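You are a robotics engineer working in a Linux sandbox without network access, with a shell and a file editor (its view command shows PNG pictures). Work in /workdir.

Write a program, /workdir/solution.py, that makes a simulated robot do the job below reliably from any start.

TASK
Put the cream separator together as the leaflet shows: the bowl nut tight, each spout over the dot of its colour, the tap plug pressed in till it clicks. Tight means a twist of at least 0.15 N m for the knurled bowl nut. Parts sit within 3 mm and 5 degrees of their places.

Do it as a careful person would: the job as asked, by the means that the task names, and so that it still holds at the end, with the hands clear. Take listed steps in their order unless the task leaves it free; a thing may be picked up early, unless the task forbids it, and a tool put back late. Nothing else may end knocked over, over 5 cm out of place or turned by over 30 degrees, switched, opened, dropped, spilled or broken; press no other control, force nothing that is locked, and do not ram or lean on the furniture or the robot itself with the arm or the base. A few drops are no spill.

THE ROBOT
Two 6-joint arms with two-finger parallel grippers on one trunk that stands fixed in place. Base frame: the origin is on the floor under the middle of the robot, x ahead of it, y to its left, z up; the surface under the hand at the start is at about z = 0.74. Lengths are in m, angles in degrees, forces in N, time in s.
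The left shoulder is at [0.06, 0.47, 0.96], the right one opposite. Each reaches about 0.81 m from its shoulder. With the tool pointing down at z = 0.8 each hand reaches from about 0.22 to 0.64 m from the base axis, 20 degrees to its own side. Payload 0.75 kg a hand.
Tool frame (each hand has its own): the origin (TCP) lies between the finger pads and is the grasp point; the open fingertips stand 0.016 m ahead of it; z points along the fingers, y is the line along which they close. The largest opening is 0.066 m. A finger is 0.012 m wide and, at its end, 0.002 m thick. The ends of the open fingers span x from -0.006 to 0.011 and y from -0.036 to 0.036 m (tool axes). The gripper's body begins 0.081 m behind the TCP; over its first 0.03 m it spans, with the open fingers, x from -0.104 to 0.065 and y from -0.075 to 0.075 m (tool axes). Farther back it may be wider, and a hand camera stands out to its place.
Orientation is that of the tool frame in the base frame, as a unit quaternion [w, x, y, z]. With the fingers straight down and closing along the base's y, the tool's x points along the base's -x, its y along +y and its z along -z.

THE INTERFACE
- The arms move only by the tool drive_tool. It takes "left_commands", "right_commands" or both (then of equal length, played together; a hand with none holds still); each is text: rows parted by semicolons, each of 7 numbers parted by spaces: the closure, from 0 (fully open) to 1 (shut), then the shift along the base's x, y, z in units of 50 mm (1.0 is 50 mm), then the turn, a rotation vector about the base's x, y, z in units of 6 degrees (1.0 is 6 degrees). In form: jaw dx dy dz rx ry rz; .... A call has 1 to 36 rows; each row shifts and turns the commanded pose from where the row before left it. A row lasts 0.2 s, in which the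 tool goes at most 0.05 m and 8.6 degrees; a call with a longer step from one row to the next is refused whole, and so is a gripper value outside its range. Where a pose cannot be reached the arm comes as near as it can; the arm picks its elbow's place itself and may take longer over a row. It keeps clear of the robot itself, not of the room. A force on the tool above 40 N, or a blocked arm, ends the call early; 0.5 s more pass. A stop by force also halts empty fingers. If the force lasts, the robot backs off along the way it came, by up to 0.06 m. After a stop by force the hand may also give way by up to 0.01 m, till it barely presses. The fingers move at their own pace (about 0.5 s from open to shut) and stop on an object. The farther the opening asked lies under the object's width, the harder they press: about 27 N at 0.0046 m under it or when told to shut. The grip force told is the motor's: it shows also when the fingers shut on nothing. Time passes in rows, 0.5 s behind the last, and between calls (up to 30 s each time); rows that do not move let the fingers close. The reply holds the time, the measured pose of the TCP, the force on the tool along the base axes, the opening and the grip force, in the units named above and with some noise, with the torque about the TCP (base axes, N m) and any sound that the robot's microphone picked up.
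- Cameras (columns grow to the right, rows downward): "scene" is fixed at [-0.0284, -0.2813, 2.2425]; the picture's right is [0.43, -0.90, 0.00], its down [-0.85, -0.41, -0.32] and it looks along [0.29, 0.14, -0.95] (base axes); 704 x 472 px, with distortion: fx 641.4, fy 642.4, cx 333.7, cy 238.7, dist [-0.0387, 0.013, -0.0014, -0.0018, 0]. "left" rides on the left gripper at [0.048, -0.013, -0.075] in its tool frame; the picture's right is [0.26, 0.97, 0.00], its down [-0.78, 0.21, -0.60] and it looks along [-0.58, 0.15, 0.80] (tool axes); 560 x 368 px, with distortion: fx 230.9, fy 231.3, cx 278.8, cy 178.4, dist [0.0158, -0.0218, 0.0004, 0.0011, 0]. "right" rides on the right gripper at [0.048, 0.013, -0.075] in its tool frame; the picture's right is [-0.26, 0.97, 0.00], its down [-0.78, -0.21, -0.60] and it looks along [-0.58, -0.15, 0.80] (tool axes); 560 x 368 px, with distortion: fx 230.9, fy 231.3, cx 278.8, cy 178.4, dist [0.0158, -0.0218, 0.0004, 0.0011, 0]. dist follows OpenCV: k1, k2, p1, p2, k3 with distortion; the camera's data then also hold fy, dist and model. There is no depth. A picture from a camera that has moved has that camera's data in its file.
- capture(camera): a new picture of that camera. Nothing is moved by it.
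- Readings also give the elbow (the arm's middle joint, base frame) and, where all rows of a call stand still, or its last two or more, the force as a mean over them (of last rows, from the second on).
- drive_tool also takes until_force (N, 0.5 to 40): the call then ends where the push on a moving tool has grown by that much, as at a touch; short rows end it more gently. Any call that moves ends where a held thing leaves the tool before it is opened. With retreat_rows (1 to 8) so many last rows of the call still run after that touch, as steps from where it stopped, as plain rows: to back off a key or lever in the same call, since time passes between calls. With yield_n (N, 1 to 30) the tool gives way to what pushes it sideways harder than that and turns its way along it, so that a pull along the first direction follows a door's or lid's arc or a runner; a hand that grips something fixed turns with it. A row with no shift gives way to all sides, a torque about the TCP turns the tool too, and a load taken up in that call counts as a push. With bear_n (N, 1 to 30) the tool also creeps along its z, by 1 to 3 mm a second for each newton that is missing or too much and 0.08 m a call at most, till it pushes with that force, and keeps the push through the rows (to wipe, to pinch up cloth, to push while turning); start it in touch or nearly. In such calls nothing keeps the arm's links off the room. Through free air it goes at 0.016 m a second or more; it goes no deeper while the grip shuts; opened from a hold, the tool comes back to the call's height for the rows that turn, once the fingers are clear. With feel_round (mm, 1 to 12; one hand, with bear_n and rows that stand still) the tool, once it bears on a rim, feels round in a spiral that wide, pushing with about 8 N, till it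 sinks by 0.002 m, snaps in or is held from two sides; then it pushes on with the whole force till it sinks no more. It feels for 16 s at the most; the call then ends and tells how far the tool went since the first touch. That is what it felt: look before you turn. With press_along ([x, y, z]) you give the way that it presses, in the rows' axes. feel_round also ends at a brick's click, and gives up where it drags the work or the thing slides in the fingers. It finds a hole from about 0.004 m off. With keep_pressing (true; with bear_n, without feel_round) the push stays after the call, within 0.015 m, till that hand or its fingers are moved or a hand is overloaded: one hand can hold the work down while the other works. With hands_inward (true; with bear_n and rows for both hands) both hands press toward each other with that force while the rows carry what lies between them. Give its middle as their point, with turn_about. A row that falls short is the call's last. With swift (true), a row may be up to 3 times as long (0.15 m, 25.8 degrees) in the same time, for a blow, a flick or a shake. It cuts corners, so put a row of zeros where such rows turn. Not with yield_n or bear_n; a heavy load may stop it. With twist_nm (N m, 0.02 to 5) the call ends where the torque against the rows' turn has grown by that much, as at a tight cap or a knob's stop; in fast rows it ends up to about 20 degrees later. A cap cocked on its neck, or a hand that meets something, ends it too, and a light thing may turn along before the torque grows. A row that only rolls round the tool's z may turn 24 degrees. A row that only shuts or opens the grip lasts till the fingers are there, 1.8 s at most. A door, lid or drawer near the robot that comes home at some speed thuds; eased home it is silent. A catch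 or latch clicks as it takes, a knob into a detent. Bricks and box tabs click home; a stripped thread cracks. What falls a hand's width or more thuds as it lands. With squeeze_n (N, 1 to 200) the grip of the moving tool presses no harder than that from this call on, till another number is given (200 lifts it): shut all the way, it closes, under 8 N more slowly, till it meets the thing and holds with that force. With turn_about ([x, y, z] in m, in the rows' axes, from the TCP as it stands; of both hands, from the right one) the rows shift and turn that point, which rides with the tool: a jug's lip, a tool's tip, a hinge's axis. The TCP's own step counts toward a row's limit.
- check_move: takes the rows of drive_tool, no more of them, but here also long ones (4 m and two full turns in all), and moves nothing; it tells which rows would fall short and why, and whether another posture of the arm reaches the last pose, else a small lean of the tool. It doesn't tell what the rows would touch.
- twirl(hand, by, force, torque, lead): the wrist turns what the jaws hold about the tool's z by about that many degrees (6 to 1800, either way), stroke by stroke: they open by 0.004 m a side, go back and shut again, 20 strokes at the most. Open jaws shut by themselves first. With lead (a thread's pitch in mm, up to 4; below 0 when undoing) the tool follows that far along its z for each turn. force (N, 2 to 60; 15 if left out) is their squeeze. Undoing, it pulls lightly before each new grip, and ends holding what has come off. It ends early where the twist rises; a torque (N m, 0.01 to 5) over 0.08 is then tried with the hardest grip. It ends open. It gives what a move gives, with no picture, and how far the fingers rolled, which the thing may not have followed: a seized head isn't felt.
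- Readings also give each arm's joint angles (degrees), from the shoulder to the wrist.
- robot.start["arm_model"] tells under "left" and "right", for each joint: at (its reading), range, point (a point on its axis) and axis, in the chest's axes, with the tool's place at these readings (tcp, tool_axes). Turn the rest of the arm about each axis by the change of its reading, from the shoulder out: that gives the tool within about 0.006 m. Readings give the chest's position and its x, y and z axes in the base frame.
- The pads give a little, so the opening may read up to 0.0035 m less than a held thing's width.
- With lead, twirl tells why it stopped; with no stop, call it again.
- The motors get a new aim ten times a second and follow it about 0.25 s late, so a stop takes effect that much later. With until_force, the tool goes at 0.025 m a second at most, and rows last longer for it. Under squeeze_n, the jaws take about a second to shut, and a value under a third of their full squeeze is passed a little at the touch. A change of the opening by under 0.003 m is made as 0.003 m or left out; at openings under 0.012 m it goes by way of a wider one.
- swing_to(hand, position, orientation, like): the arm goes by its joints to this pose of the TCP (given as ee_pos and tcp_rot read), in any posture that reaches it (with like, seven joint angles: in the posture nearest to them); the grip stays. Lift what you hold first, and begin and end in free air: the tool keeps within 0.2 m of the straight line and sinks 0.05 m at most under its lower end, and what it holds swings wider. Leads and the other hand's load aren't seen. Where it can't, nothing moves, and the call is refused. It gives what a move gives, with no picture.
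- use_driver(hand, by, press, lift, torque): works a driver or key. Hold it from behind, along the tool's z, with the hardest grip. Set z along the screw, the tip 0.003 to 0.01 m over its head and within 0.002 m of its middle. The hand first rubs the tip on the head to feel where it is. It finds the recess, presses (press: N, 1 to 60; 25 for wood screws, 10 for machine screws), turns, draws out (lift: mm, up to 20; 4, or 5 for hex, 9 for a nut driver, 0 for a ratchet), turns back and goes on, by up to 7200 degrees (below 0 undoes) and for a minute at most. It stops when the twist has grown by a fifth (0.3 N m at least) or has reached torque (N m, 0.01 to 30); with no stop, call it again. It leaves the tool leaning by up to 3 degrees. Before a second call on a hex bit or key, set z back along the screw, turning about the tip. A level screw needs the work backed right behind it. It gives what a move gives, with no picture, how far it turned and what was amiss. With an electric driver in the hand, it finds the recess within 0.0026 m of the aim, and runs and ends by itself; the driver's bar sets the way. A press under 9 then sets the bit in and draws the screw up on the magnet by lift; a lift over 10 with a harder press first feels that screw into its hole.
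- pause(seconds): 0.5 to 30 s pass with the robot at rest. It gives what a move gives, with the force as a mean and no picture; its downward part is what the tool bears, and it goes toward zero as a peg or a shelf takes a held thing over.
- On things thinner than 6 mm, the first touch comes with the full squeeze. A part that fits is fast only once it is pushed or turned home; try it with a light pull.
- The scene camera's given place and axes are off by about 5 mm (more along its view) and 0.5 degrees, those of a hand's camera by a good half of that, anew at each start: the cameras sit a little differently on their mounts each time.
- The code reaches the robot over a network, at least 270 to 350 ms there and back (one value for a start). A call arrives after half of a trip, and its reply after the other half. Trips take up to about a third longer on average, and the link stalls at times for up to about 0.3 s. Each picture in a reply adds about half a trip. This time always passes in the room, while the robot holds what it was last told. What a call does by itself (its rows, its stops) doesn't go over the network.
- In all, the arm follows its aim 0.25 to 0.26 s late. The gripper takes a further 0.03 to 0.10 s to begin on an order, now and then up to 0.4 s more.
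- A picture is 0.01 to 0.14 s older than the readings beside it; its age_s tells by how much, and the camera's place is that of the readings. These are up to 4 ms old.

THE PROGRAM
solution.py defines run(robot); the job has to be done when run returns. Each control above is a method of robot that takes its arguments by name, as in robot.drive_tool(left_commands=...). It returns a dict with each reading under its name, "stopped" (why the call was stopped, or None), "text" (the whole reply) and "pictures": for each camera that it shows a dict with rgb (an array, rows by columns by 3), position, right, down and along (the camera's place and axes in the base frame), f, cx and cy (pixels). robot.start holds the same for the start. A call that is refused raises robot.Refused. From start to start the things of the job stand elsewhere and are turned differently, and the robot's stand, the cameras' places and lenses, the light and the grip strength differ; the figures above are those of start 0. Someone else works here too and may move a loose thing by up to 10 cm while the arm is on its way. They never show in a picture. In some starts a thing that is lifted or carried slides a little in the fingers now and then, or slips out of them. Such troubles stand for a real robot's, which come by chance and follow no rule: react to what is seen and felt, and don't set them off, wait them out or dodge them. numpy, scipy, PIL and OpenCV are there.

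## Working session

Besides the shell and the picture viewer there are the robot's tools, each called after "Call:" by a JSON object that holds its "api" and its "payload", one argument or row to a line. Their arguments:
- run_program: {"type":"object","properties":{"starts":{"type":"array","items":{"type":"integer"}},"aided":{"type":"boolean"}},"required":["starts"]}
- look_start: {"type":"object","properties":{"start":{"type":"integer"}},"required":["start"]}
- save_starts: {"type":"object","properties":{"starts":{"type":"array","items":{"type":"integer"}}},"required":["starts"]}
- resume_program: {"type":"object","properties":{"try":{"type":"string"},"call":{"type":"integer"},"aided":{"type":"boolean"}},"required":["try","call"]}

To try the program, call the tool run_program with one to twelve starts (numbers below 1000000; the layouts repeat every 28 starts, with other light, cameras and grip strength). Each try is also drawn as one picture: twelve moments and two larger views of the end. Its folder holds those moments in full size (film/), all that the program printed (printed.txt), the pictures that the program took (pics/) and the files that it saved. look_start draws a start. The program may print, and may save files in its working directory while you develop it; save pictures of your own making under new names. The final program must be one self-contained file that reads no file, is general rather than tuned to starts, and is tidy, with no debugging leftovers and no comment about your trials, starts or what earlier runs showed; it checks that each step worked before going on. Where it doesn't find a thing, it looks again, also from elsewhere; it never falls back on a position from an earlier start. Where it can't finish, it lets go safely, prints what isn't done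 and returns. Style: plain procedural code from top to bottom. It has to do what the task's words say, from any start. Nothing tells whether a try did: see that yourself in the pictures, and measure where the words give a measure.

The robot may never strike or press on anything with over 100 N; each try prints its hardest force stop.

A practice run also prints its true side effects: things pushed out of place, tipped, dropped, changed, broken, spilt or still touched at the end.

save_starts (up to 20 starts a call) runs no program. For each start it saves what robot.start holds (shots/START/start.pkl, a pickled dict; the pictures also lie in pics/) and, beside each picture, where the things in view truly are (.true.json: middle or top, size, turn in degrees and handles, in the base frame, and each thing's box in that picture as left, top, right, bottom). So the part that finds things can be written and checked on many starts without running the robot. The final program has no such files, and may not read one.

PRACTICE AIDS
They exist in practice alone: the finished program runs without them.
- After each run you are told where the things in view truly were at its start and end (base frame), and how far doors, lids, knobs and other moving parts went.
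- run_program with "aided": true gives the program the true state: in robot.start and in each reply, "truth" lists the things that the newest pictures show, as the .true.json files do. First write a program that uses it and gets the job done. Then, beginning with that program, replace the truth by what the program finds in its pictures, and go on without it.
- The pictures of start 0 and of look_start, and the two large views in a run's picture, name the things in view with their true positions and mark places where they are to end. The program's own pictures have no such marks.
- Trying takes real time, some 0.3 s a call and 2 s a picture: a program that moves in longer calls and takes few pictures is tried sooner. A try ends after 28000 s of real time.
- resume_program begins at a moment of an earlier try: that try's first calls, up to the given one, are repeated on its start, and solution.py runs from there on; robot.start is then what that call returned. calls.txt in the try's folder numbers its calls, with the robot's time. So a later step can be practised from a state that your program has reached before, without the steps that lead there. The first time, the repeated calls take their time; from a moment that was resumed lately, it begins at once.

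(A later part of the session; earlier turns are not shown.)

```bash
cd /workdir; wc -l src/*; ls runs | tail -20
```

```text
   134 src/a_geometry.py
    76 src/b_arm.py
    50 src/c_shapes.py
   132 src/d_belief.py
   372 src/e_vision.py
   284 src/f_find.py
   253 src/g_room.py
   100 src/h_plan.py
    92 src/i_survey.py
   128 src/j_watch.py
   252 src/k_handle.py
   103 src/l_check.py
   112 src/m_nut.py
    79 src/n_job.py
    27 src/z_run.py
  2194 total
019_start25
019_start26
019_start3
019_start4
019_start6
019_start9
020_start10
020_start16
020_start2
020_start24
020_start27
020_start3
020_start6
020_start9
021_start10
021_start2
021_start24
021_start27
021_start3
021_start6
```

```bash
cd /workdir; cat src/a_geometry.py src/b_arm.py src/c_shapes.py
```

```text
"""Puts the cream separator together with two soft arms, guided by their hand cameras."""
import collections
import itertools

import cv2
import numpy as np
from scipy.spatial.distance import cdist

MM, DEG = 0.001, np.pi / 180
TABLE = 0.74
UP = np.array([0.0, 0.0, 1.0])
STATE = {}
ARMS = {}
THINGS = {}

# ---------------------------------------------------------------- geometry

UPPER_ARM, FOREARM, WRIST, ELBOW_BEND = 0.3059, 0.300, 0.1997, 11.2 * DEG
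SIDE = {'left': 1.0, 'right': -1.0}
JOINT_LOW = np.array([-170, -95, 24, -165, 12, -168]) * DEG
JOINT_HIGH = np.array([170, 66, 165, 165, 120, 168]) * DEG


def turn(vector):
    return cv2.Rodrigues(np.asarray(vector, float))[0]


def turn_vector(R):
    skew = np.array([R[2, 1] - R[1, 2], R[0, 2] - R[2, 0], R[1, 0] - R[0, 1]]) / 2
    size = np.linalg.norm(skew)
    return skew * np.arctan2(size, (np.trace(R) - 1) / 2) / max(size, 1e-12)


def about_y(angle):
    c, s = np.cos(angle), np.sin(angle)
    return np.array([[c, 0, s], [0, 1, 0], [-s, 0, c]])


def about_z(angle):
    c, s = np.cos(angle), np.sin(angle)
    return np.array([[c, -s, 0], [s, c, 0], [0, 0, 1]])


def frame(position=(0, 0, 0), R=None):
    T = np.eye(4)
    T[:3, 3] = position
    if R is not None:
        T[:3, :3] = R
    return T


def invert(T):
    return frame(-T[:3, :3].T @ T[:3, 3], T[:3, :3].T)


def carry(T, points):
    return np.asarray(points) @ T[:3, :3].T + T[:3, 3]


def shifted(T, shift):
    return frame(T[:3, 3] + shift, T[:3, :3])


def nudged(T, step):
    """T shifted by step[:3] and turned about its own origin by step[3:]."""
    return frame(T[:3, 3] + step[:3], turn(step[3:]) @ T[:3, :3])


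def difference(A, B):
    """The step that nudges B into A."""
    return np.r_[A[:3, 3] - B[:3, 3], turn_vector(A[:3, :3] @ B[:3, :3].T)]


def cross_matrix(v):
    return np.array([[0, -v[2], v[1]], [v[2], 0, -v[0]], [-v[1], v[0], 0]])


def wrap(angle):
    return (angle + np.pi) % (2 * np.pi) - np.pi


def leaning(azimuth, tilt):
    """Tool axes with the fingers down and leaning toward the azimuth, the camera under them."""
    return about_z(azimuth) @ about_y(np.pi - tilt)


def shoulder(hand):
    return np.array([0.06, 0.47 * SIDE[hand], 0.96])


def linkage(hand, q):
    """The tool's pose at these joint angles, with each joint's axis and a point on it."""
    waist = about_z(q[0])
    fore = waist @ about_y(q[1] + q[2])
    rolled = fore @ about_z(q[3])
    R = rolled @ about_y(q[4]) @ about_z(q[5])
    root = shoulder(hand)
    elbow = root + UPPER_ARM * (waist @ about_y(q[1] + ELBOW_BEND))[:, 2]
    wrist = elbow + FOREARM * fore[:, 2]
    axes = np.array([UP, waist[:, 1], waist[:, 1], fore[:, 2], rolled[:, 1], R[:, 2]])
    return frame(wrist + WRIST * R[:, 2], R), axes, np.array([root, root, elbow, wrist, wrist, wrist])


def forward(hand, q):
    return linkage(hand, q)[0]


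def jacobian(hand, q, point):
    _, axes, pivots = linkage(hand, q)
    return np.hstack([np.cross(axes, point - pivots), axes]).T


def inverse(hand, T):
    """Joint angles for a tool pose, or None where it is out of reach."""
    wrist = T[:3, 3] - WRIST * T[:3, 2] - shoulder(hand)
    cosine = (wrist @ wrist - UPPER_ARM ** 2 - FOREARM ** 2) / (2 * UPPER_ARM * FOREARM)
    if abs(cosine) > 1:
        return None
    waist, bend = np.arctan2(wrist[1], wrist[0]), np.arccos(cosine)
    lean = np.arctan2(np.hypot(*wrist[:2]), wrist[2]) - np.arctan2(FOREARM * np.sin(bend), UPPER_ARM + FOREARM * cosine)
    M = (about_z(waist) @ about_y(lean + bend)).T @ T[:3, :3]
    return np.array([waist, lean - ELBOW_BEND, bend + ELBOW_BEND, np.arctan2(M[1, 2], M[0, 2]),
                     np.arccos(np.clip(M[2, 2], -1, 1)), np.arctan2(M[2, 1], -M[2, 0])])


def gravity_levers(hand, q):
    """How hard the arm's weight turns each joint, about 1 at full stretch."""
    T, axes, pivots = linkage(hand, q)
    centres = np.array([pivots[2], pivots[3], carry(T, [-0.02, 0, -0.12])])
    weights = np.array([[0, 0, 0], [0.5, 0.5, 0.9], [0, 0.8, 1.6], [0, 0, 12], [0, 0, 12], [0, 0, 12]])
    arms = weights @ centres - weights.sum(1)[:, None] * pivots
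    return (np.cross(arms, -UP) * axes).sum(1)


# ---------------------------------------------------------------- moving the arms

OPENING = 0.066
STICK = np.array([0.03, 0.10, 0.05, 0.08, 0.08, 0.15]) * DEG
STIFFNESS = np.array([100, 400, 430, 12, 57, 11.5])


def demand(condition, trouble):
    if not condition:
        raise RuntimeError(trouble)


def take_readings(reply):
    for hand, arm in ARMS.items():
        q = np.delete(reply[hand + '_joint angles'], 2) * DEG
        q[[0, 3, 5]] *= -SIDE[hand]
        tcp = forward(hand, q)[:3, 3]
        J = jacobian(hand, q, tcp)[:3]
        arm['q'] = q + J.T @ np.linalg.solve(J @ J.T + 0.03 * np.eye(3), reply[hand + '_ee_pos'] - tcp)
        arm['width'] = reply[hand + '_gripper_width']
        arm['squeeze'] = reply[hand + '_grip_force']
    STATE['heard'] += reply.get('heard') or ''
    STATE['reply'] = reply  #dbg
    record('reply', {k: v for k, v in reply.items() if k not in ('pictures', 'truth', 'arm_model')}, {h: (a['q'], a.get('aim'), a.get('way')) for h, a in ARMS.items()})  #dbg
    return reply


def lead(hand, q, way):
    """How far each motor's aim lies from its joint while that moves this way, by sag and friction."""
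    load = gravity_levers(hand, q)
    friction = np.array([0.14, 0.40 + 0.95 * abs(load[1]), 0.42, 0.14, 0.22, 0.14])
    return (way * friction - load * [0, 1.6, 0.45, 0.3, 0.35, 0]) * DEG


def send(hand, aims, **options):
    """Plays motor aims, one row each; a step too long for a row is split."""
    arm, rows = ARMS[hand], []
    last = forward(hand, arm['aim'])
    for aim in aims:
        pose = forward(hand, aim)
        step = difference(pose, last)
        count = int(max(np.linalg.norm(step[:3]) / 0.049, np.linalg.norm(step[3:]) / (8.5 * DEG))) + 1
        row = np.r_[arm['jaw'], step[:3] / 0.05 / count, step[3:] / (6 * DEG) / count]
        rows += [' '.join('%.5f' % value for value in row)] * count
        last, arm['aim'] = pose, aim
    for first in range(0, len(rows), 36):
        reply = take_readings(STATE['robot'].drive_tool(**{hand + '_commands': '; '.join(rows[first:first + 36])}, **options))
        if reply['stopped']:
            break
    return reply


def follow(hand, path, rest=1, free=True, **options):
    """Leads the joints along a path. A move in free air also shows where the aim has drifted to."""
    arm = ARMS[hand]
    held, aim, way, aims = arm['q'], arm['aim'], arm['way'], []
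    moved, trust = np.zeros(6, bool), min(0.3 + np.abs(path[-1] - held).max() / (40 * DEG), 0.7)
    for q in path:
        moving = np.abs(q - held) > STICK
        new_way = np.where(moving, np.sign(q - held), way)
        ahead = lead(hand, q, new_way)
        if not aims and new_way[1] != way[1]:
            aims.append(np.where(moving, held + ahead, aim))
        held, aim, way = np.where(moving, q, held), np.where(moving, q + ahead, aim), new_way
        moved |= moving
        aims.append(aim)
    arm['way'] = way
    reply = send(hand, aims + [aim] * rest, **options)
    if reply['stopped']:
        arm['way'] = np.zeros(6)
        arm['aim'] = arm['q'] + lead(hand, arm['q'], arm['way'])
    elif free:
        arm['aim'] = arm['aim'] + trust * moved * (arm['q'] - held)
    return reply


# ---------------------------------------------------------------- the parts

def body(outline, place=None, rounded=False):
    """A solid of revolution: (radius, height) corners in mm, up the outside and down the inside."""
    return {'outline': np.reshape(outline, (-1, 2)) * MM, 'place': frame() if place is None else place, 'rounded': rounded}


def box(place, x, y, z):
    """A box by its ranges in mm along the axes of a place."""
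    ranges = np.array([x, y, z]) * MM
    return invert(place @ frame(ranges.mean(1))), (ranges[:, 1] - ranges[:, 0]) / 2


def cup(height, inside):
    """A cup that stands with its foot lip in the chamfered rim of the one below."""
    return body([45, 0, 45, 7.8, 52, 7.8, 52, height, 47.3, height, 45.8, height - 1.5] + inside)


def pipe(height):
    return body([7, 56, 7, 117.5, 4.8, 117.5], frame(height * MM * UP, about_y(100.4 * DEG)))


DOTS = {'blue spout': np.array([-44, 62.5, 7.4]) * MM, 'yellow spout': np.array([-44, -62.5, 7.4]) * MM}
SHAPES = {
    'stand': [body([50.3, 7, 35.2, 20.3, 35.2, 61.3, 52, 75, 52, 96.8, 47.3, 96.8, 45.8, 95.3, 45.8, 75.7, 12.1, 75.7, 12.1, 88, 5, 88, 5, 111, 0, 111])],
    'base': [body([35.2, 0, 35.2, 4.8, 28.1, 4.8, 28.1, 8.8, 13, 8.8, 13, 30.2, 8, 30.2, 8, 73, 4.6, 74.6, 4.6, 87, 0, 87])],
    'ring': [body([29.8, 0, 35, 0, 35, 4.8, 29.8, 4.8, 29.8, 0])],
    'disc': [body([29.7, 0, 29.7, 2.6, 13, 24.6, 8.45, 24.6])],
    'top disc': [body([29.7, 0, 29.7, 2.6, 11.7, 24, 11.7, 34.7, 8.4, 34.7])],
    'hood': [body([35.1, 0, 35.1, 28, 16, 54.1, 16, 66, 8.2, 66])],
    'nut': [body([14.55, 0, 14.55, 13, 5, 13])],
    'blue spout': [cup(58, [45.8, 39, 42, 39, 42, 45, 38.9, 45, 38.9, 36, 45.8, 36, 45.8, 8, 42.5, 8, 42.5, 0, 45, 0]), pipe(55.6)],
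    'yellow spout': [cup(42, [45.8, 15, 25, 15, 25, 21, 21.8, 21, 21.8, 12, 42.5, 12, 42.5, 0, 45, 0]), pipe(31.6)],
    'chamber': [cup(46, [45.8, 11, 30, 11, 30, 17, 27.8, 17, 27.8, 11, 3.5, 11])],
    'float': [body([25, 0, 25, 10, 23, 12, 7, 12, 7, 24, 5, 26, 0, 26], rounded=True)],
    'tank': [body([45, 0, 45, 8, 52, 8, 80, 50, 80, 80, 76.3, 80, 76.3, 50.2, 47.9, 11.1, 10, 11.1, 10, 26, 5.8, 26])],
    'holder': [body([24, 0, 24, 4.6, 12, 4.6, 12, 20, 4.4, 20])],
    'plug': [body([0, 0, 4.4, 0, 4.4, 14, 7.6, 14, 7.6, 18.2, 5.05, 18.2, 5.05, 63.7, 11.7, 63.7, 11.7, 82, 0, 82])],
}

# The stand's plate, and what rises from it: column, bridge, crank and handle. Ranges in mm from the spindle.
PLATE = (-72, 170), (-77, 77), (0, 7)
FITTINGS = [((90, 154), (-23, 23), (0, 126)), ((30, 90), (-20, 20), (0, 56)), ((113, 131), (-47, -23), (35, 112)), ((111, 133), (-100, -46), (33, 55))]

# The outline of a finger as its camera sees it, and two hulls round it: x, distance from the pad, z.
FINGER_EDGE = np.array([[-19.16, 5.12, -35.02], [-1.15, 0.15, 15.09], [8.54, 0.63, 16.58], [16.7, 19.3, -24.86]]) * MM
FINGER_HULLS = [np.array([[-1.2, 0.1, 15.1], [8.5, 0.6, 16.6], [-30, 8.1, -65], [20.8, 28.6, -45.6], [-30, 33, -65]]) * MM,
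                np.array([[16, 23, -36], [23, 32, -39], [35, 5, -59], [32, 18, -78], [-19, 31, -70], [-30, 8.1, -65]]) * MM]
```

```bash
cd /workdir; cat src/d_belief.py src/e_vision.py
```

```text
# ---------------------------------------------------------------- what is known, as one Kalman filter

# An arm's errors: joint offsets, their wander with posture, sag, the camera's mount, the shoulder's place.
OFFSET, WANDER, SAG, MOUNT, ROOT = slice(0, 6), slice(6, 12), slice(12, 16), slice(16, 22), slice(22, 25)
ARM_SPREAD = np.r_[np.array([0.8, 0.8, 0.8, 2.5, 3, 3]) * DEG, np.array([0.08, 0.08, 0.1, 0.15, 0.15, 0.15]) * DEG,
                   np.full(4, 0.4 * DEG), np.full(3, 3 * MM), np.full(3, 0.2 * DEG), np.full(3, 1 * MM)]


def new_slot(spread):
    old = STATE['P']
    STATE['P'] = np.pad(old, (0, len(spread)))
    STATE['P'][len(old):, len(old):] = np.diag(np.square(spread))
    return np.arange(len(old), len(old) + len(spread))


def spread_of(sideways, upward, tilt, yaw=0.0):
    return np.array([sideways * MM, sideways * MM, upward * MM, tilt * DEG, tilt * DEG, yaw * DEG])


def believe(name, T, spread, parent=None, kind=None):
    """Sets a thing's pose afresh, in the room or relative to a hand or to another thing."""
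    if name not in THINGS:
        THINGS[name] = {'kind': kind or name, 'slot': new_slot(spread)}
    slot = THINGS[name]['slot']
    THINGS[name].update(T=T, parent=parent, lost=False)
    STATE['P'][slot] = 0
    STATE['P'][:, slot] = 0
    STATE['P'][np.ix_(slot, slot)] = np.diag(np.square(spread)) if np.ndim(spread) == 1 else spread


def known(name):
    return name in THINGS and not THINGS[name]['lost']


def joint_errors(hand, q):
    errors = ARMS[hand]['errors']
    return errors[OFFSET] + errors[WANDER] + np.r_[0, errors[SAG], 0] * gravity_levers(hand, q)


def tool_pose(hand, q=None):
    """Where the tool truly is at these readings."""
    q = ARMS[hand]['q'] if q is None else q
    return shifted(forward(hand, q + joint_errors(hand, q)), ARMS[hand]['errors'][ROOT])


def readings_for(hand, T):
    """The joint readings at which the tool truly has this pose, or None."""
    true = inverse(hand, shifted(T, -ARMS[hand]['errors'][ROOT]))
    return None if true is None else true - joint_errors(hand, true - ARMS[hand]['errors'][OFFSET])


def camera_mount(hand):
    return nudged(ARMS[hand]['mount'], ARMS[hand]['errors'][MOUNT])


def camera_pose(view):
    return tool_pose(view['hand'], view['q']) @ camera_mount(view['hand'])


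def pose_of(name, view=None):
    """The pose of a thing or a hand in the room, now or when the picture was taken."""
    if name is None:
        return frame()
    if name in ARMS:
        return tool_pose(name, view['q'] if view and view['hand'] == name else None)
    return pose_of(THINGS[name]['parent'], view) @ THINGS[name]['T']


def step_twists(R, centre):
    """Twists about the room's origin for shifts along the axes R and turns about them through a centre."""
    return np.block([[R, cross_matrix(centre) @ R], [np.zeros((3, 3)), R]])


def twists(name, view):
    """How each number in the filter moves a thing or a hand."""
    out = np.zeros((6, len(STATE['P'])))
    if name in ARMS:
        q, slot = view['q'] if view['hand'] == name else ARMS[name]['q'], ARMS[name]['slot']
        _, axes, pivots = linkage(name, q + joint_errors(name, q))
        joints = np.hstack([np.cross(pivots, axes), axes]).T
        out[:, slot[OFFSET]] = out[:, slot[WANDER]] = joints
        out[:, slot[SAG]] = (joints * gravity_levers(name, q))[:, 1:5]
        out[:3, slot[ROOT]] = np.eye(3)
    elif name is not None:
        parent = THINGS[name]['parent']
        out = twists(parent, view)
        out[:, THINGS[name]['slot']] = step_twists(pose_of(parent, view)[:3, :3], pose_of(name, view)[:3, 3])
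    return out


def predict(view, name):
    """The pose of a thing or a hand in the camera's frame, and how the filter's numbers nudge it."""
    hand, camera, T = view['hand'], camera_pose(view), pose_of(name, view)
    relative = twists(name, view) - twists(hand, view)
    relative[:, ARMS[hand]['slot'][MOUNT]] -= step_twists(tool_pose(hand, view['q'])[:3, :3], camera[:3, 3])
    return invert(camera) @ T, np.linalg.solve(step_twists(camera[:3, :3], T[:3, 3]), relative)


def correct(step):
    for arm in ARMS.values():
        arm['errors'] = arm['errors'] + step[arm['slot']]
    for thing in THINGS.values():
        thing['T'] = nudged(thing['T'], step[thing['slot']])


def absorb(view, name, fit):
    """Updates the filter with a pose fitted in a picture."""
    P, H, total = STATE['P'], fit['information'], np.zeros(len(STATE['P']))
    for _ in range(3):
        T, A = predict(view, name)
        gain = P @ A.T @ np.linalg.inv(np.eye(6) + H @ A @ P @ A.T)
        step = gain @ (fit['pull'] + H @ (difference(fit['T'], T) + A @ total)) - total
        correct(step)
        total += step
        if np.abs(step).max() < 0.003:
            break
    P = P - gain @ H @ A @ P
    STATE['P'] = (P + P.T) / 2


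def let_wander(hand, q):
    """The part of an arm's error that goes with its posture is forgotten as the arm moves."""
    arm = ARMS[hand]
    kept = np.exp(-np.linalg.norm(q - arm['seen_at']) / (50 * DEG) - 0.03)
    slot = arm['slot'][WANDER]
    arm['errors'][WANDER] *= kept
    STATE['P'][slot] *= kept
    STATE['P'][:, slot] *= kept
    STATE['P'][slot, slot] += (1 - kept ** 2) * ARM_SPREAD[WANDER] ** 2
    arm['seen_at'] = q


# ---------------------------------------------------------------- seeing

BINS = 8


def given_camera(picture):
    u, _, v = np.linalg.svd(np.array([picture['right'], picture['down'], picture['along']], float).T)
    return frame(picture['position'], u @ v)


def project(view, points):
    """Pixels of points that are given in the camera's frame."""
    xy = points[..., :2] / np.maximum(points[..., 2:], 0.003)
    x, y = xy[..., 0], xy[..., 1]
    k1, k2, p1, p2 = view['dist'][:4]
    r2 = np.minimum(x * x + y * y, 2.5)
    radial = 1 + k1 * r2 + k2 * r2 * r2
    bent = np.stack([x * radial + 2 * p1 * x * y + p2 * (r2 + 2 * x * x), y * radial + p1 * (r2 + 2 * y * y) + 2 * p2 * x * y], -1)
    return bent * view['focal'] + view['centre']


def edge_pixels(view, T, points, tangents):
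    at = project(view, carry(T, points))
    along = project(view, carry(T, points + 1e-4 * tangents)) - at
    along /= np.linalg.norm(along, axis=1, keepdims=True) + 1e-12
    return at, np.c_[-along[:, 1], along[:, 0]]


def pixel_values(image, at):
    """Values at whole pixels, zero outside the picture."""
    columns, rows = np.rint(at).astype(int).T
    inside = (columns >= 0) & (rows >= 0) & (columns < image.shape[1]) & (rows < image.shape[0])
    return (image[rows * inside, columns * inside].T * inside).T


def clear_of_fingers(view):
    clear = np.zeros(view['size'], np.uint8)
    clear[5:-5, 5:-5] = 1
    tool = invert(camera_mount(view['hand']))
    for side in (1, -1):
        for hull in FINGER_HULLS:
            corners = project(view, carry(tool, (hull + [0, view['width'] / 2, 0]) * [1, side, 1]))
            cv2.fillConvexPoly(clear, cv2.convexHull(np.rint(corners).astype(np.int32)), 0)
    return cv2.erode(clear, np.ones((7, 7)))


def blank_view(hand, q, width=OPENING):
    """A view without a picture, to tell what would show from there."""
    view = dict(ARMS[hand]['lens'], q=q, width=width)
    other = other_hand(hand)
    view.update(clear=clear_of_fingers(view), other_hand=(tool_pose(other), hand_balls(ARMS[other]['width'])))
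    return view


def make_view(hand, picture):
    q = inverse(hand, given_camera(picture) @ invert(ARMS[hand]['mount']))
    if q is not None:
        ARMS[hand]['q'] = q
    for side, arm in ARMS.items():
        let_wander(side, arm['q'])
    image = cv2.GaussianBlur(16 * np.sqrt(picture['rgb'].astype(np.float32) + 8), (0, 0), 0.7)
    return dict(blank_view(hand, ARMS[hand]['q'], ARMS[hand]['width']), rgb=picture['rgb'], image=image)


def photograph(hand):
    reply = STATE['robot'].capture(camera=hand)
    picture = reply['pictures'][hand]
    record_picture(hand, picture, reply.get('truth'))  #dbg
    return make_view(hand, picture)


def edge_maps(view):
    """For each direction of an edge's normal, how much more edge lies at a pixel than round about."""
    if 'maps' not in view:
        gx, gy = (cv2.Sobel(view['image'], cv2.CV_32F, *order, scale=1 / 8) for order in ((1, 0), (0, 1)))
        cosine, sine = (gx * gx - gy * gy).mean(2), 2 * (gx * gy).mean(2)
        size = np.hypot(cosine, sine) + 1e-6
        strength = size / (size + 9) * view['clear']
        view['maps'] = []
        for angle in np.arange(BINS, dtype=np.float32) * 2 * np.pi / BINS:
            response = strength * np.maximum((cosine * np.cos(angle) + sine * np.sin(angle)) / size, 0) ** 2
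            view['maps'].append(cv2.GaussianBlur(response, (0, 0), 0.8) - 0.8 * cv2.GaussianBlur(response, (0, 0), 4))
    return view['maps']


def hidden(points, eye, outline):
    """Which points have a solid of revolution between them and the eye, all in that solid's frame."""
    rays = eye - points
    length = np.linalg.norm(rays, axis=1, keepdims=True)
    (x, y, z), (u, v, w) = points.T[..., None], (rays / length).T[..., None]
    (r0, z0), (r1, z1) = outline[:-1].T, outline[1:].T
    flat = np.abs(z1 - z0) < 1e-6
    slope = (r1 - r0) / np.where(flat, 1, z1 - z0)
    radius = r0 + slope * (z - z0)
    a, b, c = u * u + v * v - (slope * w) ** 2, x * u + y * v - radius * slope * w, x * x + y * y - radius ** 2
    with np.errstate(all='ignore'):
        t = (z0 - z) / w
        reach = np.hypot(x + t * u, y + t * v)
        hit = flat & (t > 1e-4) & (t < length) & ((reach - r0) * (reach - r1) <= 0)
        root = np.sqrt(b * b - a * c)
        for t in ((-b - root) / a, (-b + root) / a):
            part = (z + t * w - z0) / (z1 - z0)
            hit |= ~flat & (t > 1e-4) & (t < length) & (part >= 0) & (part <= 1)
    return hit.any(1)


def body_edges(solid, eye, spacing):
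    """Points on a solid's corner circles and flanks, their tangents and the way out of the solid."""
    outline = solid['outline']
    sides = np.diff(outline, axis=0)
    outward = sides[:, ::-1] * [1, -1] / np.linalg.norm(sides, axis=1, keepdims=True)
    rows = []
    for corner, below, above in zip(outline, np.r_[[[0, -1]], outward], np.r_[outward, outward[-1:]]):
        count = max(10, int(2 * np.pi * corner[0] / spacing)) if corner[0] > 0 else 0
        angles = np.arange(count) * 2 * np.pi / max(count, 1)
        if solid['rounded']:
            to_eye = np.c_[eye[0] * np.cos(angles) + eye[1] * np.sin(angles), np.full(count, eye[2])] - corner
            angles = angles[(to_eye @ below) * (to_eye @ above) < 0]
        rows.append(np.c_[angles, np.tile(np.r_[corner, below + above, 1, 0, 0], (len(angles), 1))])
    for corner, side, way in zip(outline, sides, outward):
        if abs(side[1]) > 3 * MM:
            cosine = (corner[0] + side[0] / side[1] * (eye[2] - corner[1])) / np.hypot(eye[0], eye[1])
            count = max(1, int(np.hypot(*side) / spacing)) if abs(cosine) < 0.97 else 0
            for sign in (1, -1):
                angle = np.arctan2(eye[1], eye[0]) + sign * np.arccos(np.clip(cosine, -1, 1))
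                along = corner + side * ((np.arange(count) + 0.5) / max(count, 1))[:, None]
                rows.append(np.c_[np.full(count, angle), along, np.tile(np.r_[way, 0, side / np.hypot(*side)], (count, 1))])
    angle, r, z, out_r, out_z, round_, along_r, along_z = np.concatenate(rows).T
    c, s = np.cos(angle), np.sin(angle)
    return np.c_[r * c, r * s, z], np.c_[along_r * c - round_ * s, along_r * s + round_ * c, along_z], np.c_[out_r * c, out_r * s, out_z]


def blocked(kind, T, points):
    """Which points, in the camera's frame, lie behind a thing of this kind at the pose T."""
    out = np.zeros(len(points), bool)
    for solid in SHAPES[kind]:
        back = invert(T @ solid['place'])
        out |= hidden(carry(back, points), back[:3, 3], solid['outline'])
    return out


def visible_edges(view, kind, T, pitch=4.0, solids=None):
    """Edge points and tangents, in its own frame, that a thing at the pose T turns to the camera."""
    found = []
    for solid in SHAPES[kind][:solids]:
        eye = invert(T @ solid['place'])[:3, 3]
        spacing = pitch * np.linalg.norm(eye - solid['outline'][:, 1].mean() * UP) / view['focal'][0]
        points, tangents, outward = body_edges(solid, eye, spacing * (0.6 if solid['rounded'] else 1))
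        R = solid['place'][:3, :3]
        found.append(np.c_[carry(solid['place'], points), tangents @ R.T, outward @ R.T])
    points, tangents, outward = np.hsplit(np.concatenate(found), 3)
    seen = ~blocked(kind, T, carry(T, points + 0.2 * MM * outward))
    return points[seen], tangents[seen]


def behind_box(back, half, points):
    """Which points, in the camera's frame, have a box before them."""
    rays = points @ back[:3, :3].T + 1e-9
    crossings = np.array([(-half - back[:3, 3]) / rays, (half - back[:3, 3]) / rays])
    enter, leave = crossings.min(0).max(1), crossings.max(0).min(1)
    return (0 < enter) & (enter < np.minimum(leave, 0.99))


def uncovered(view, name, points):
    """Which points, in the camera's frame, are in the picture and hidden by no hand and no other thing."""
    free = (pixel_values(view['clear'], project(view, points)) > 0) & (points[:, 2] > 0.02)
    room = invert(camera_pose(view))
    T, balls = view['other_hand']
    centres, lengths = carry(room @ T, balls[:, :3]), np.linalg.norm(points, axis=1, keepdims=True)
    along = points / lengths @ centres.T
    free &= ~(((centres ** 2).sum(1) - along ** 2 < balls[:, 3] ** 2) & (along > 0) & (along < lengths)).any(1)
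    for back, half in fixtures():
        free &= ~behind_box(back @ invert(room), half, points)
    for other, thing in THINGS.items():
        if other != name and not thing['lost'] and free.any():
            T = room @ pose_of(other, view)
            rays = points[free]
            nearest = rays * np.clip(rays @ T[:3, 3] / (rays * rays).sum(1), 0, 1)[:, None]
            near = np.flatnonzero(free)[np.linalg.norm(nearest - T[:3, 3], axis=1) < REACH[thing['kind']]]
            if len(near):
                free[near] = ~blocked(thing['kind'], T, points[near] * (1 - 1.5 * MM / lengths[near]))
    return free


REACH = {kind: max(np.linalg.norm(solid['place'][:3, 3]) + np.hypot(*solid['outline'].T).max() for solid in solids)
         for kind, solids in SHAPES.items()}


def sum_over_shifts(images, at, reach):
    """For each shift of the points by up to reach pixels, the sum of each one's image at its place."""
    total = np.zeros((2 * reach + 1, 2 * reach + 1), np.float32)
    for image, (column, row) in zip(images, np.rint(at).astype(int) - reach):
        patch = image[max(row, 0):max(row + 2 * reach + 1, 0), max(column, 0):max(column + 2 * reach + 1, 0)]
        total[max(-row, 0):max(-row, 0) + patch.shape[0], max(-column, 0):max(-column, 0) + patch.shape[1]] += patch
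    return total


def direction_bins(normals):
    return np.rint(np.arctan2(normals[:, 1], normals[:, 0]) / np.pi * BINS).astype(int) % BINS


def match_scores(view, at, normals, reach):
    maps = edge_maps(view)
    seen = sum_over_shifts([view['clear']] * len(at), at, reach)
    return sum_over_shifts([maps[k] for k in direction_bins(normals)], at, reach) / np.maximum(seen, 0.7 * len(at))


def nearest_edges(view, at, normals, reach):
    """How far along each normal the likeliest edge lies, and its strength (zero where there is none)."""
    steps = np.arange(-reach - 1, reach + 1.01, 0.5)
    lanes = []
    for aside in (-1.2, 0, 1.2):
        grid = ((at + aside * normals[:, ::-1] * [1, -1])[:, None] + steps[:, None] * normals[:, None]).astype(np.float32)
        lanes.append(cv2.remap(view['image'], grid[..., 0], grid[..., 1], cv2.INTER_CUBIC, borderMode=cv2.BORDER_REPLICATE))
    section = sum(lanes) / 3
    slope = np.linalg.norm(section[:, 2:] - section[:, :-2], axis=2) / np.sqrt(3)
    inner = slope[:, 1:-1]
    merit = (inner >= slope[:, :-2]) * (inner > slope[:, 2:]) * (inner > 2) * np.sqrt(inner) * np.exp(-(steps[2:-2] / reach) ** 2)
    rows, best = np.arange(len(at)), merit.argmax(1)
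    before, peak, after = slope[rows, best], slope[rows, best + 1], slope[rows, best + 2]
    offset = steps[best + 2] + 0.25 * (before - after) / np.minimum(before - 2 * peak + after, -1e-6)
    return offset, peak * (merit.max(1) > 0)


def pixel_rates(view, T, points, normals):
    """How a nudge of the pose T moves each point along its normal in the picture."""
    P = carry(T, points)
    scaled = normals * view['focal'] / P[:, 2:]
    rate = np.c_[scaled, -(scaled * P[:, :2]).sum(1) / P[:, 2]]
    return np.c_[rate, np.cross(P - T[:3, 3], rate)]


def pull_to_edges(view, fit, points, targets, normals, weights, tolerance):
    """Moves the fitted pose so that the points meet their targets, as far as its prior lets it."""
    weights = weights * 25 / (25 + weights.sum()) / 0.3 ** 2
    for _ in range(3):
        misses = ((targets - project(view, carry(fit['T'], points))) * normals).sum(1)
        J = pixel_rates(view, fit['T'], points, normals)
        weighted = J.T * weights / (1 + (misses / tolerance) ** 2)
        H, away = weighted @ J, difference(fit['T'], fit['prior'])
        balance = np.linalg.solve(np.eye(6) + H @ fit['C'], weighted @ misses + H @ away)
        fit.update(T=nudged(fit['T'], fit['C'] @ balance - away), information=H, pull=balance, surprise=balance @ fit['C'] @ balance)


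def coarse_match(view, fit, points, tangents, limit):
    """Slides and scales the edges over the picture as far as the pose is in doubt."""
    at, normals = edge_pixels(view, fit['T'], points, tangents)
    middle, centre = at.mean(0), points.mean(0)
    radial = (at - middle) / np.maximum(np.linalg.norm(at - middle, axis=1, keepdims=True), 1e-6)
    slide = pixel_rates(view, fit['T'], np.array([centre, centre]), np.eye(2))
    slide = slide @ fit['C'] @ slide.T + np.eye(2)
    size = np.linalg.norm(at - middle, axis=1).mean()
    grow = pixel_rates(view, fit['T'], points, radial).mean(0) - pixel_rates(view, fit['T'], centre[None], radial.mean(0)[None])[0]
    steps = min(int(2.5 * np.sqrt(grow @ fit['C'] @ grow) / 1.5), 4)
    reach = int(min(3.5 * np.sqrt(slide.diagonal().max()), limit))
    shifts = np.stack(np.meshgrid(*[np.arange(-reach, reach + 1)] * 2), -1)
    unlikely = 0.004 * ((shifts @ np.linalg.inv(slide)) * shifts).sum(2)
    best = None
    for step in range(-steps, steps + 1):
        scaled = middle + (at - middle) * (1 + 1.5 * step / size)
        scores = match_scores(view, scaled, normals, reach) - unlikely
        if best is None or scores.max() > best[0]:
            best = scores.max(), scaled + shifts.reshape(-1, 2)[scores.argmax()]
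    pull_to_edges(view, fit, np.r_[points, points], np.r_[best[1], best[1]], np.repeat(np.eye(2), len(at), 0), np.full(2 * len(at), 0.01), 1e3)


def swing_pipe(view, name, fit):
    """Turns a fitted spout about its axis, as far as that is in doubt, to where its pipe shows best."""
    T, solid = fit['T'], SHAPES[name][1]
    points, tangents = visible_edges(view, name, T, 3.0)
    outside = np.hypot(points[:, 0], points[:, 1]) > 0.06
    points, tangents = points[outside], tangents[outside]
    if len(points) < 10 or uncovered(view, name, carry(T, points)).sum() < 10:
        return
    doubt = max(np.sqrt(T[:3, 2] @ fit['C'][3:, 3:] @ T[:3, 2]), 0.5 * DEG)
    core, maps = carry(solid['place'], np.outer(np.arange(64, 116, 4) * MM, UP)), np.array(edge_maps(view)).transpose(1, 2, 0)
    best = -np.inf, T
    for yaw in np.arange(-3.5 * doubt, 3.5 * doubt, 0.4 * DEG):
        swung = T @ frame(R=about_z(yaw))
        at, normals = edge_pixels(view, swung, points, tangents)
        edges = pixel_values(maps, at)[np.arange(len(at)), direction_bins(normals)].mean()
        colour = pixel_values(tint_map(view, TINT[name]), project(view, carry(swung, core))).mean()
        best = max(best, (edges + 0.2 * colour - 0.002 * (yaw / doubt) ** 2, swung), key=lambda trial: trial[0])
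    fit['T'] = best[1]


def fit_pose(view, name, edges=None, limit=60):
    """Fits a thing to the picture near where it is believed to be; None if too little of it shows."""
    T, A = predict(view, name)
    fit = {'T': T, 'prior': T, 'C': A @ STATE['P'] @ A.T}
    for reach in (None, 3, 2, 1.5):
        if reach == 2 and name in DOTS:
            swing_pipe(view, name, fit)
        if edges is not None:
            points, tangents = edges
        elif reach in (None, 3) or reach == 2 and name in DOTS:
            points, tangents = visible_edges(view, THINGS[name]['kind'], fit['T'])
            free = uncovered(view, name, carry(fit['T'], points))
            points, tangents, fit['shown'] = points[free], tangents[free], free.mean() if len(free) else 0
        if len(points) < 12:
            return None
        if reach is None:
            coarse_match(view, fit, points, tangents, limit)
            continue
        at, normals = edge_pixels(view, fit['T'], points, tangents)
        offsets, strength = nearest_edges(view, at, normals, reach)
        pull_to_edges(view, fit, points, at + offsets[:, None] * normals, normals, np.minimum(strength / 8, 1), 0.15 * reach + 0.2)
    at, normals = edge_pixels(view, fit['T'], points, tangents)
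    offsets, strength = nearest_edges(view, at, normals, 1.5)
    matches = np.minimum(strength / 5, 1) * np.exp(-(offsets / 0.9) ** 2)
    fit.update(quality=matches.mean(), count=len(points), outlying=matches[np.hypot(points[:, 0], points[:, 1]) > 0.065])
    fit['drawn'] = at, matches  #dbg
    return fit


def finger_edges(width):
    points, tangents = [], []
    for side in (1, -1):
        corners = (FINGER_EDGE + [0, width / 2, 0]) * [1, side, 1]
        for a, b, parts in zip(corners, corners[1:], (np.linspace(0.2, 0.95, 24), np.linspace(0.25, 0.75, 8), np.linspace(0.05, 0.8, 24))):
            points += [a + part * (b - a) for part in parts]
            tangents += [(b - a) / np.linalg.norm(b - a)] * len(parts)
    return np.array(points), np.array(tangents)


def calibrate_mount(view):
    """Finds how the camera sits on the hand from the outline of the open fingers."""
    view['clear'] = np.ones_like(view['clear'])
    fit = fit_pose(view, view['hand'], finger_edges(view['width']))
    view.pop('maps', None)
    if fit['quality'] > 0.7:
        absorb(view, view['hand'], dict(fit, information=4 * fit['information']))
    view['clear'] = clear_of_fingers(view)
    record('mount', view['hand'], fit['quality'])  #dbg
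    return fit['quality'] > 0.7


def start_up(robot):
    STATE.update(robot=robot, P=np.zeros((0, 0)), rack=[], leaflet=[], heard='')
    THINGS.clear()
    for hand in SIDE:
        ARMS[hand] = {'jaw': 0.0, 'way': np.zeros(6), 'errors': np.zeros(len(ARM_SPREAD)), 'slot': new_slot(ARM_SPREAD)}
    take_readings(robot.start)
    for hand, arm in ARMS.items():
        arm['aim'] = arm['q'] + lead(hand, arm['q'], arm['way'])
        arm['seen_at'] = arm['q']
        picture = robot.start['pictures'][hand]
        arm['mount'] = invert(forward(hand, arm['q'])) @ given_camera(picture)
        arm['lens'] = {'hand': hand, 'size': picture['rgb'].shape[:2], 'dist': picture['dist'],
                       'focal': np.array([picture['f'], picture['fy']]), 'centre': np.array([picture['cx'], picture['cy']])}
    for hand in SIDE:
        calibrate_mount(make_view(hand, robot.start['pictures'][hand]))


def surface_points(kind, T):
    """Points on the side of a thing that faces the camera, in the camera's frame."""
    solid = SHAPES[kind][0]
    outline, eye = solid['outline'], invert(T)[:3, 3]
    angles = np.arange(12) * np.pi / 6
    points = []
    for corner, side in zip(outline, np.diff(outline, axis=0)):
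        length = np.hypot(*side)
        count = max(1, round(length / (0.3 * outline[:, 0].max())))
        for r, z in corner + side * ((np.arange(count) + 0.5) / count)[:, None]:
            outward = np.c_[np.cos(angles) * side[1], np.sin(angles) * side[1], np.full(12, -side[0])] / length
            ring = np.c_[r * np.cos(angles), r * np.sin(angles), np.full(12, z)] + 0.2 * MM * outward
            facing = ((eye - ring) * outward).sum(1) / np.linalg.norm(eye - ring, axis=1)
            points.append(ring[facing * length * r > 0.02 * outline[:, 0].max() ** 2])
    points = carry(T, np.concatenate(points))
    return points[~blocked(kind, T, points)]
```

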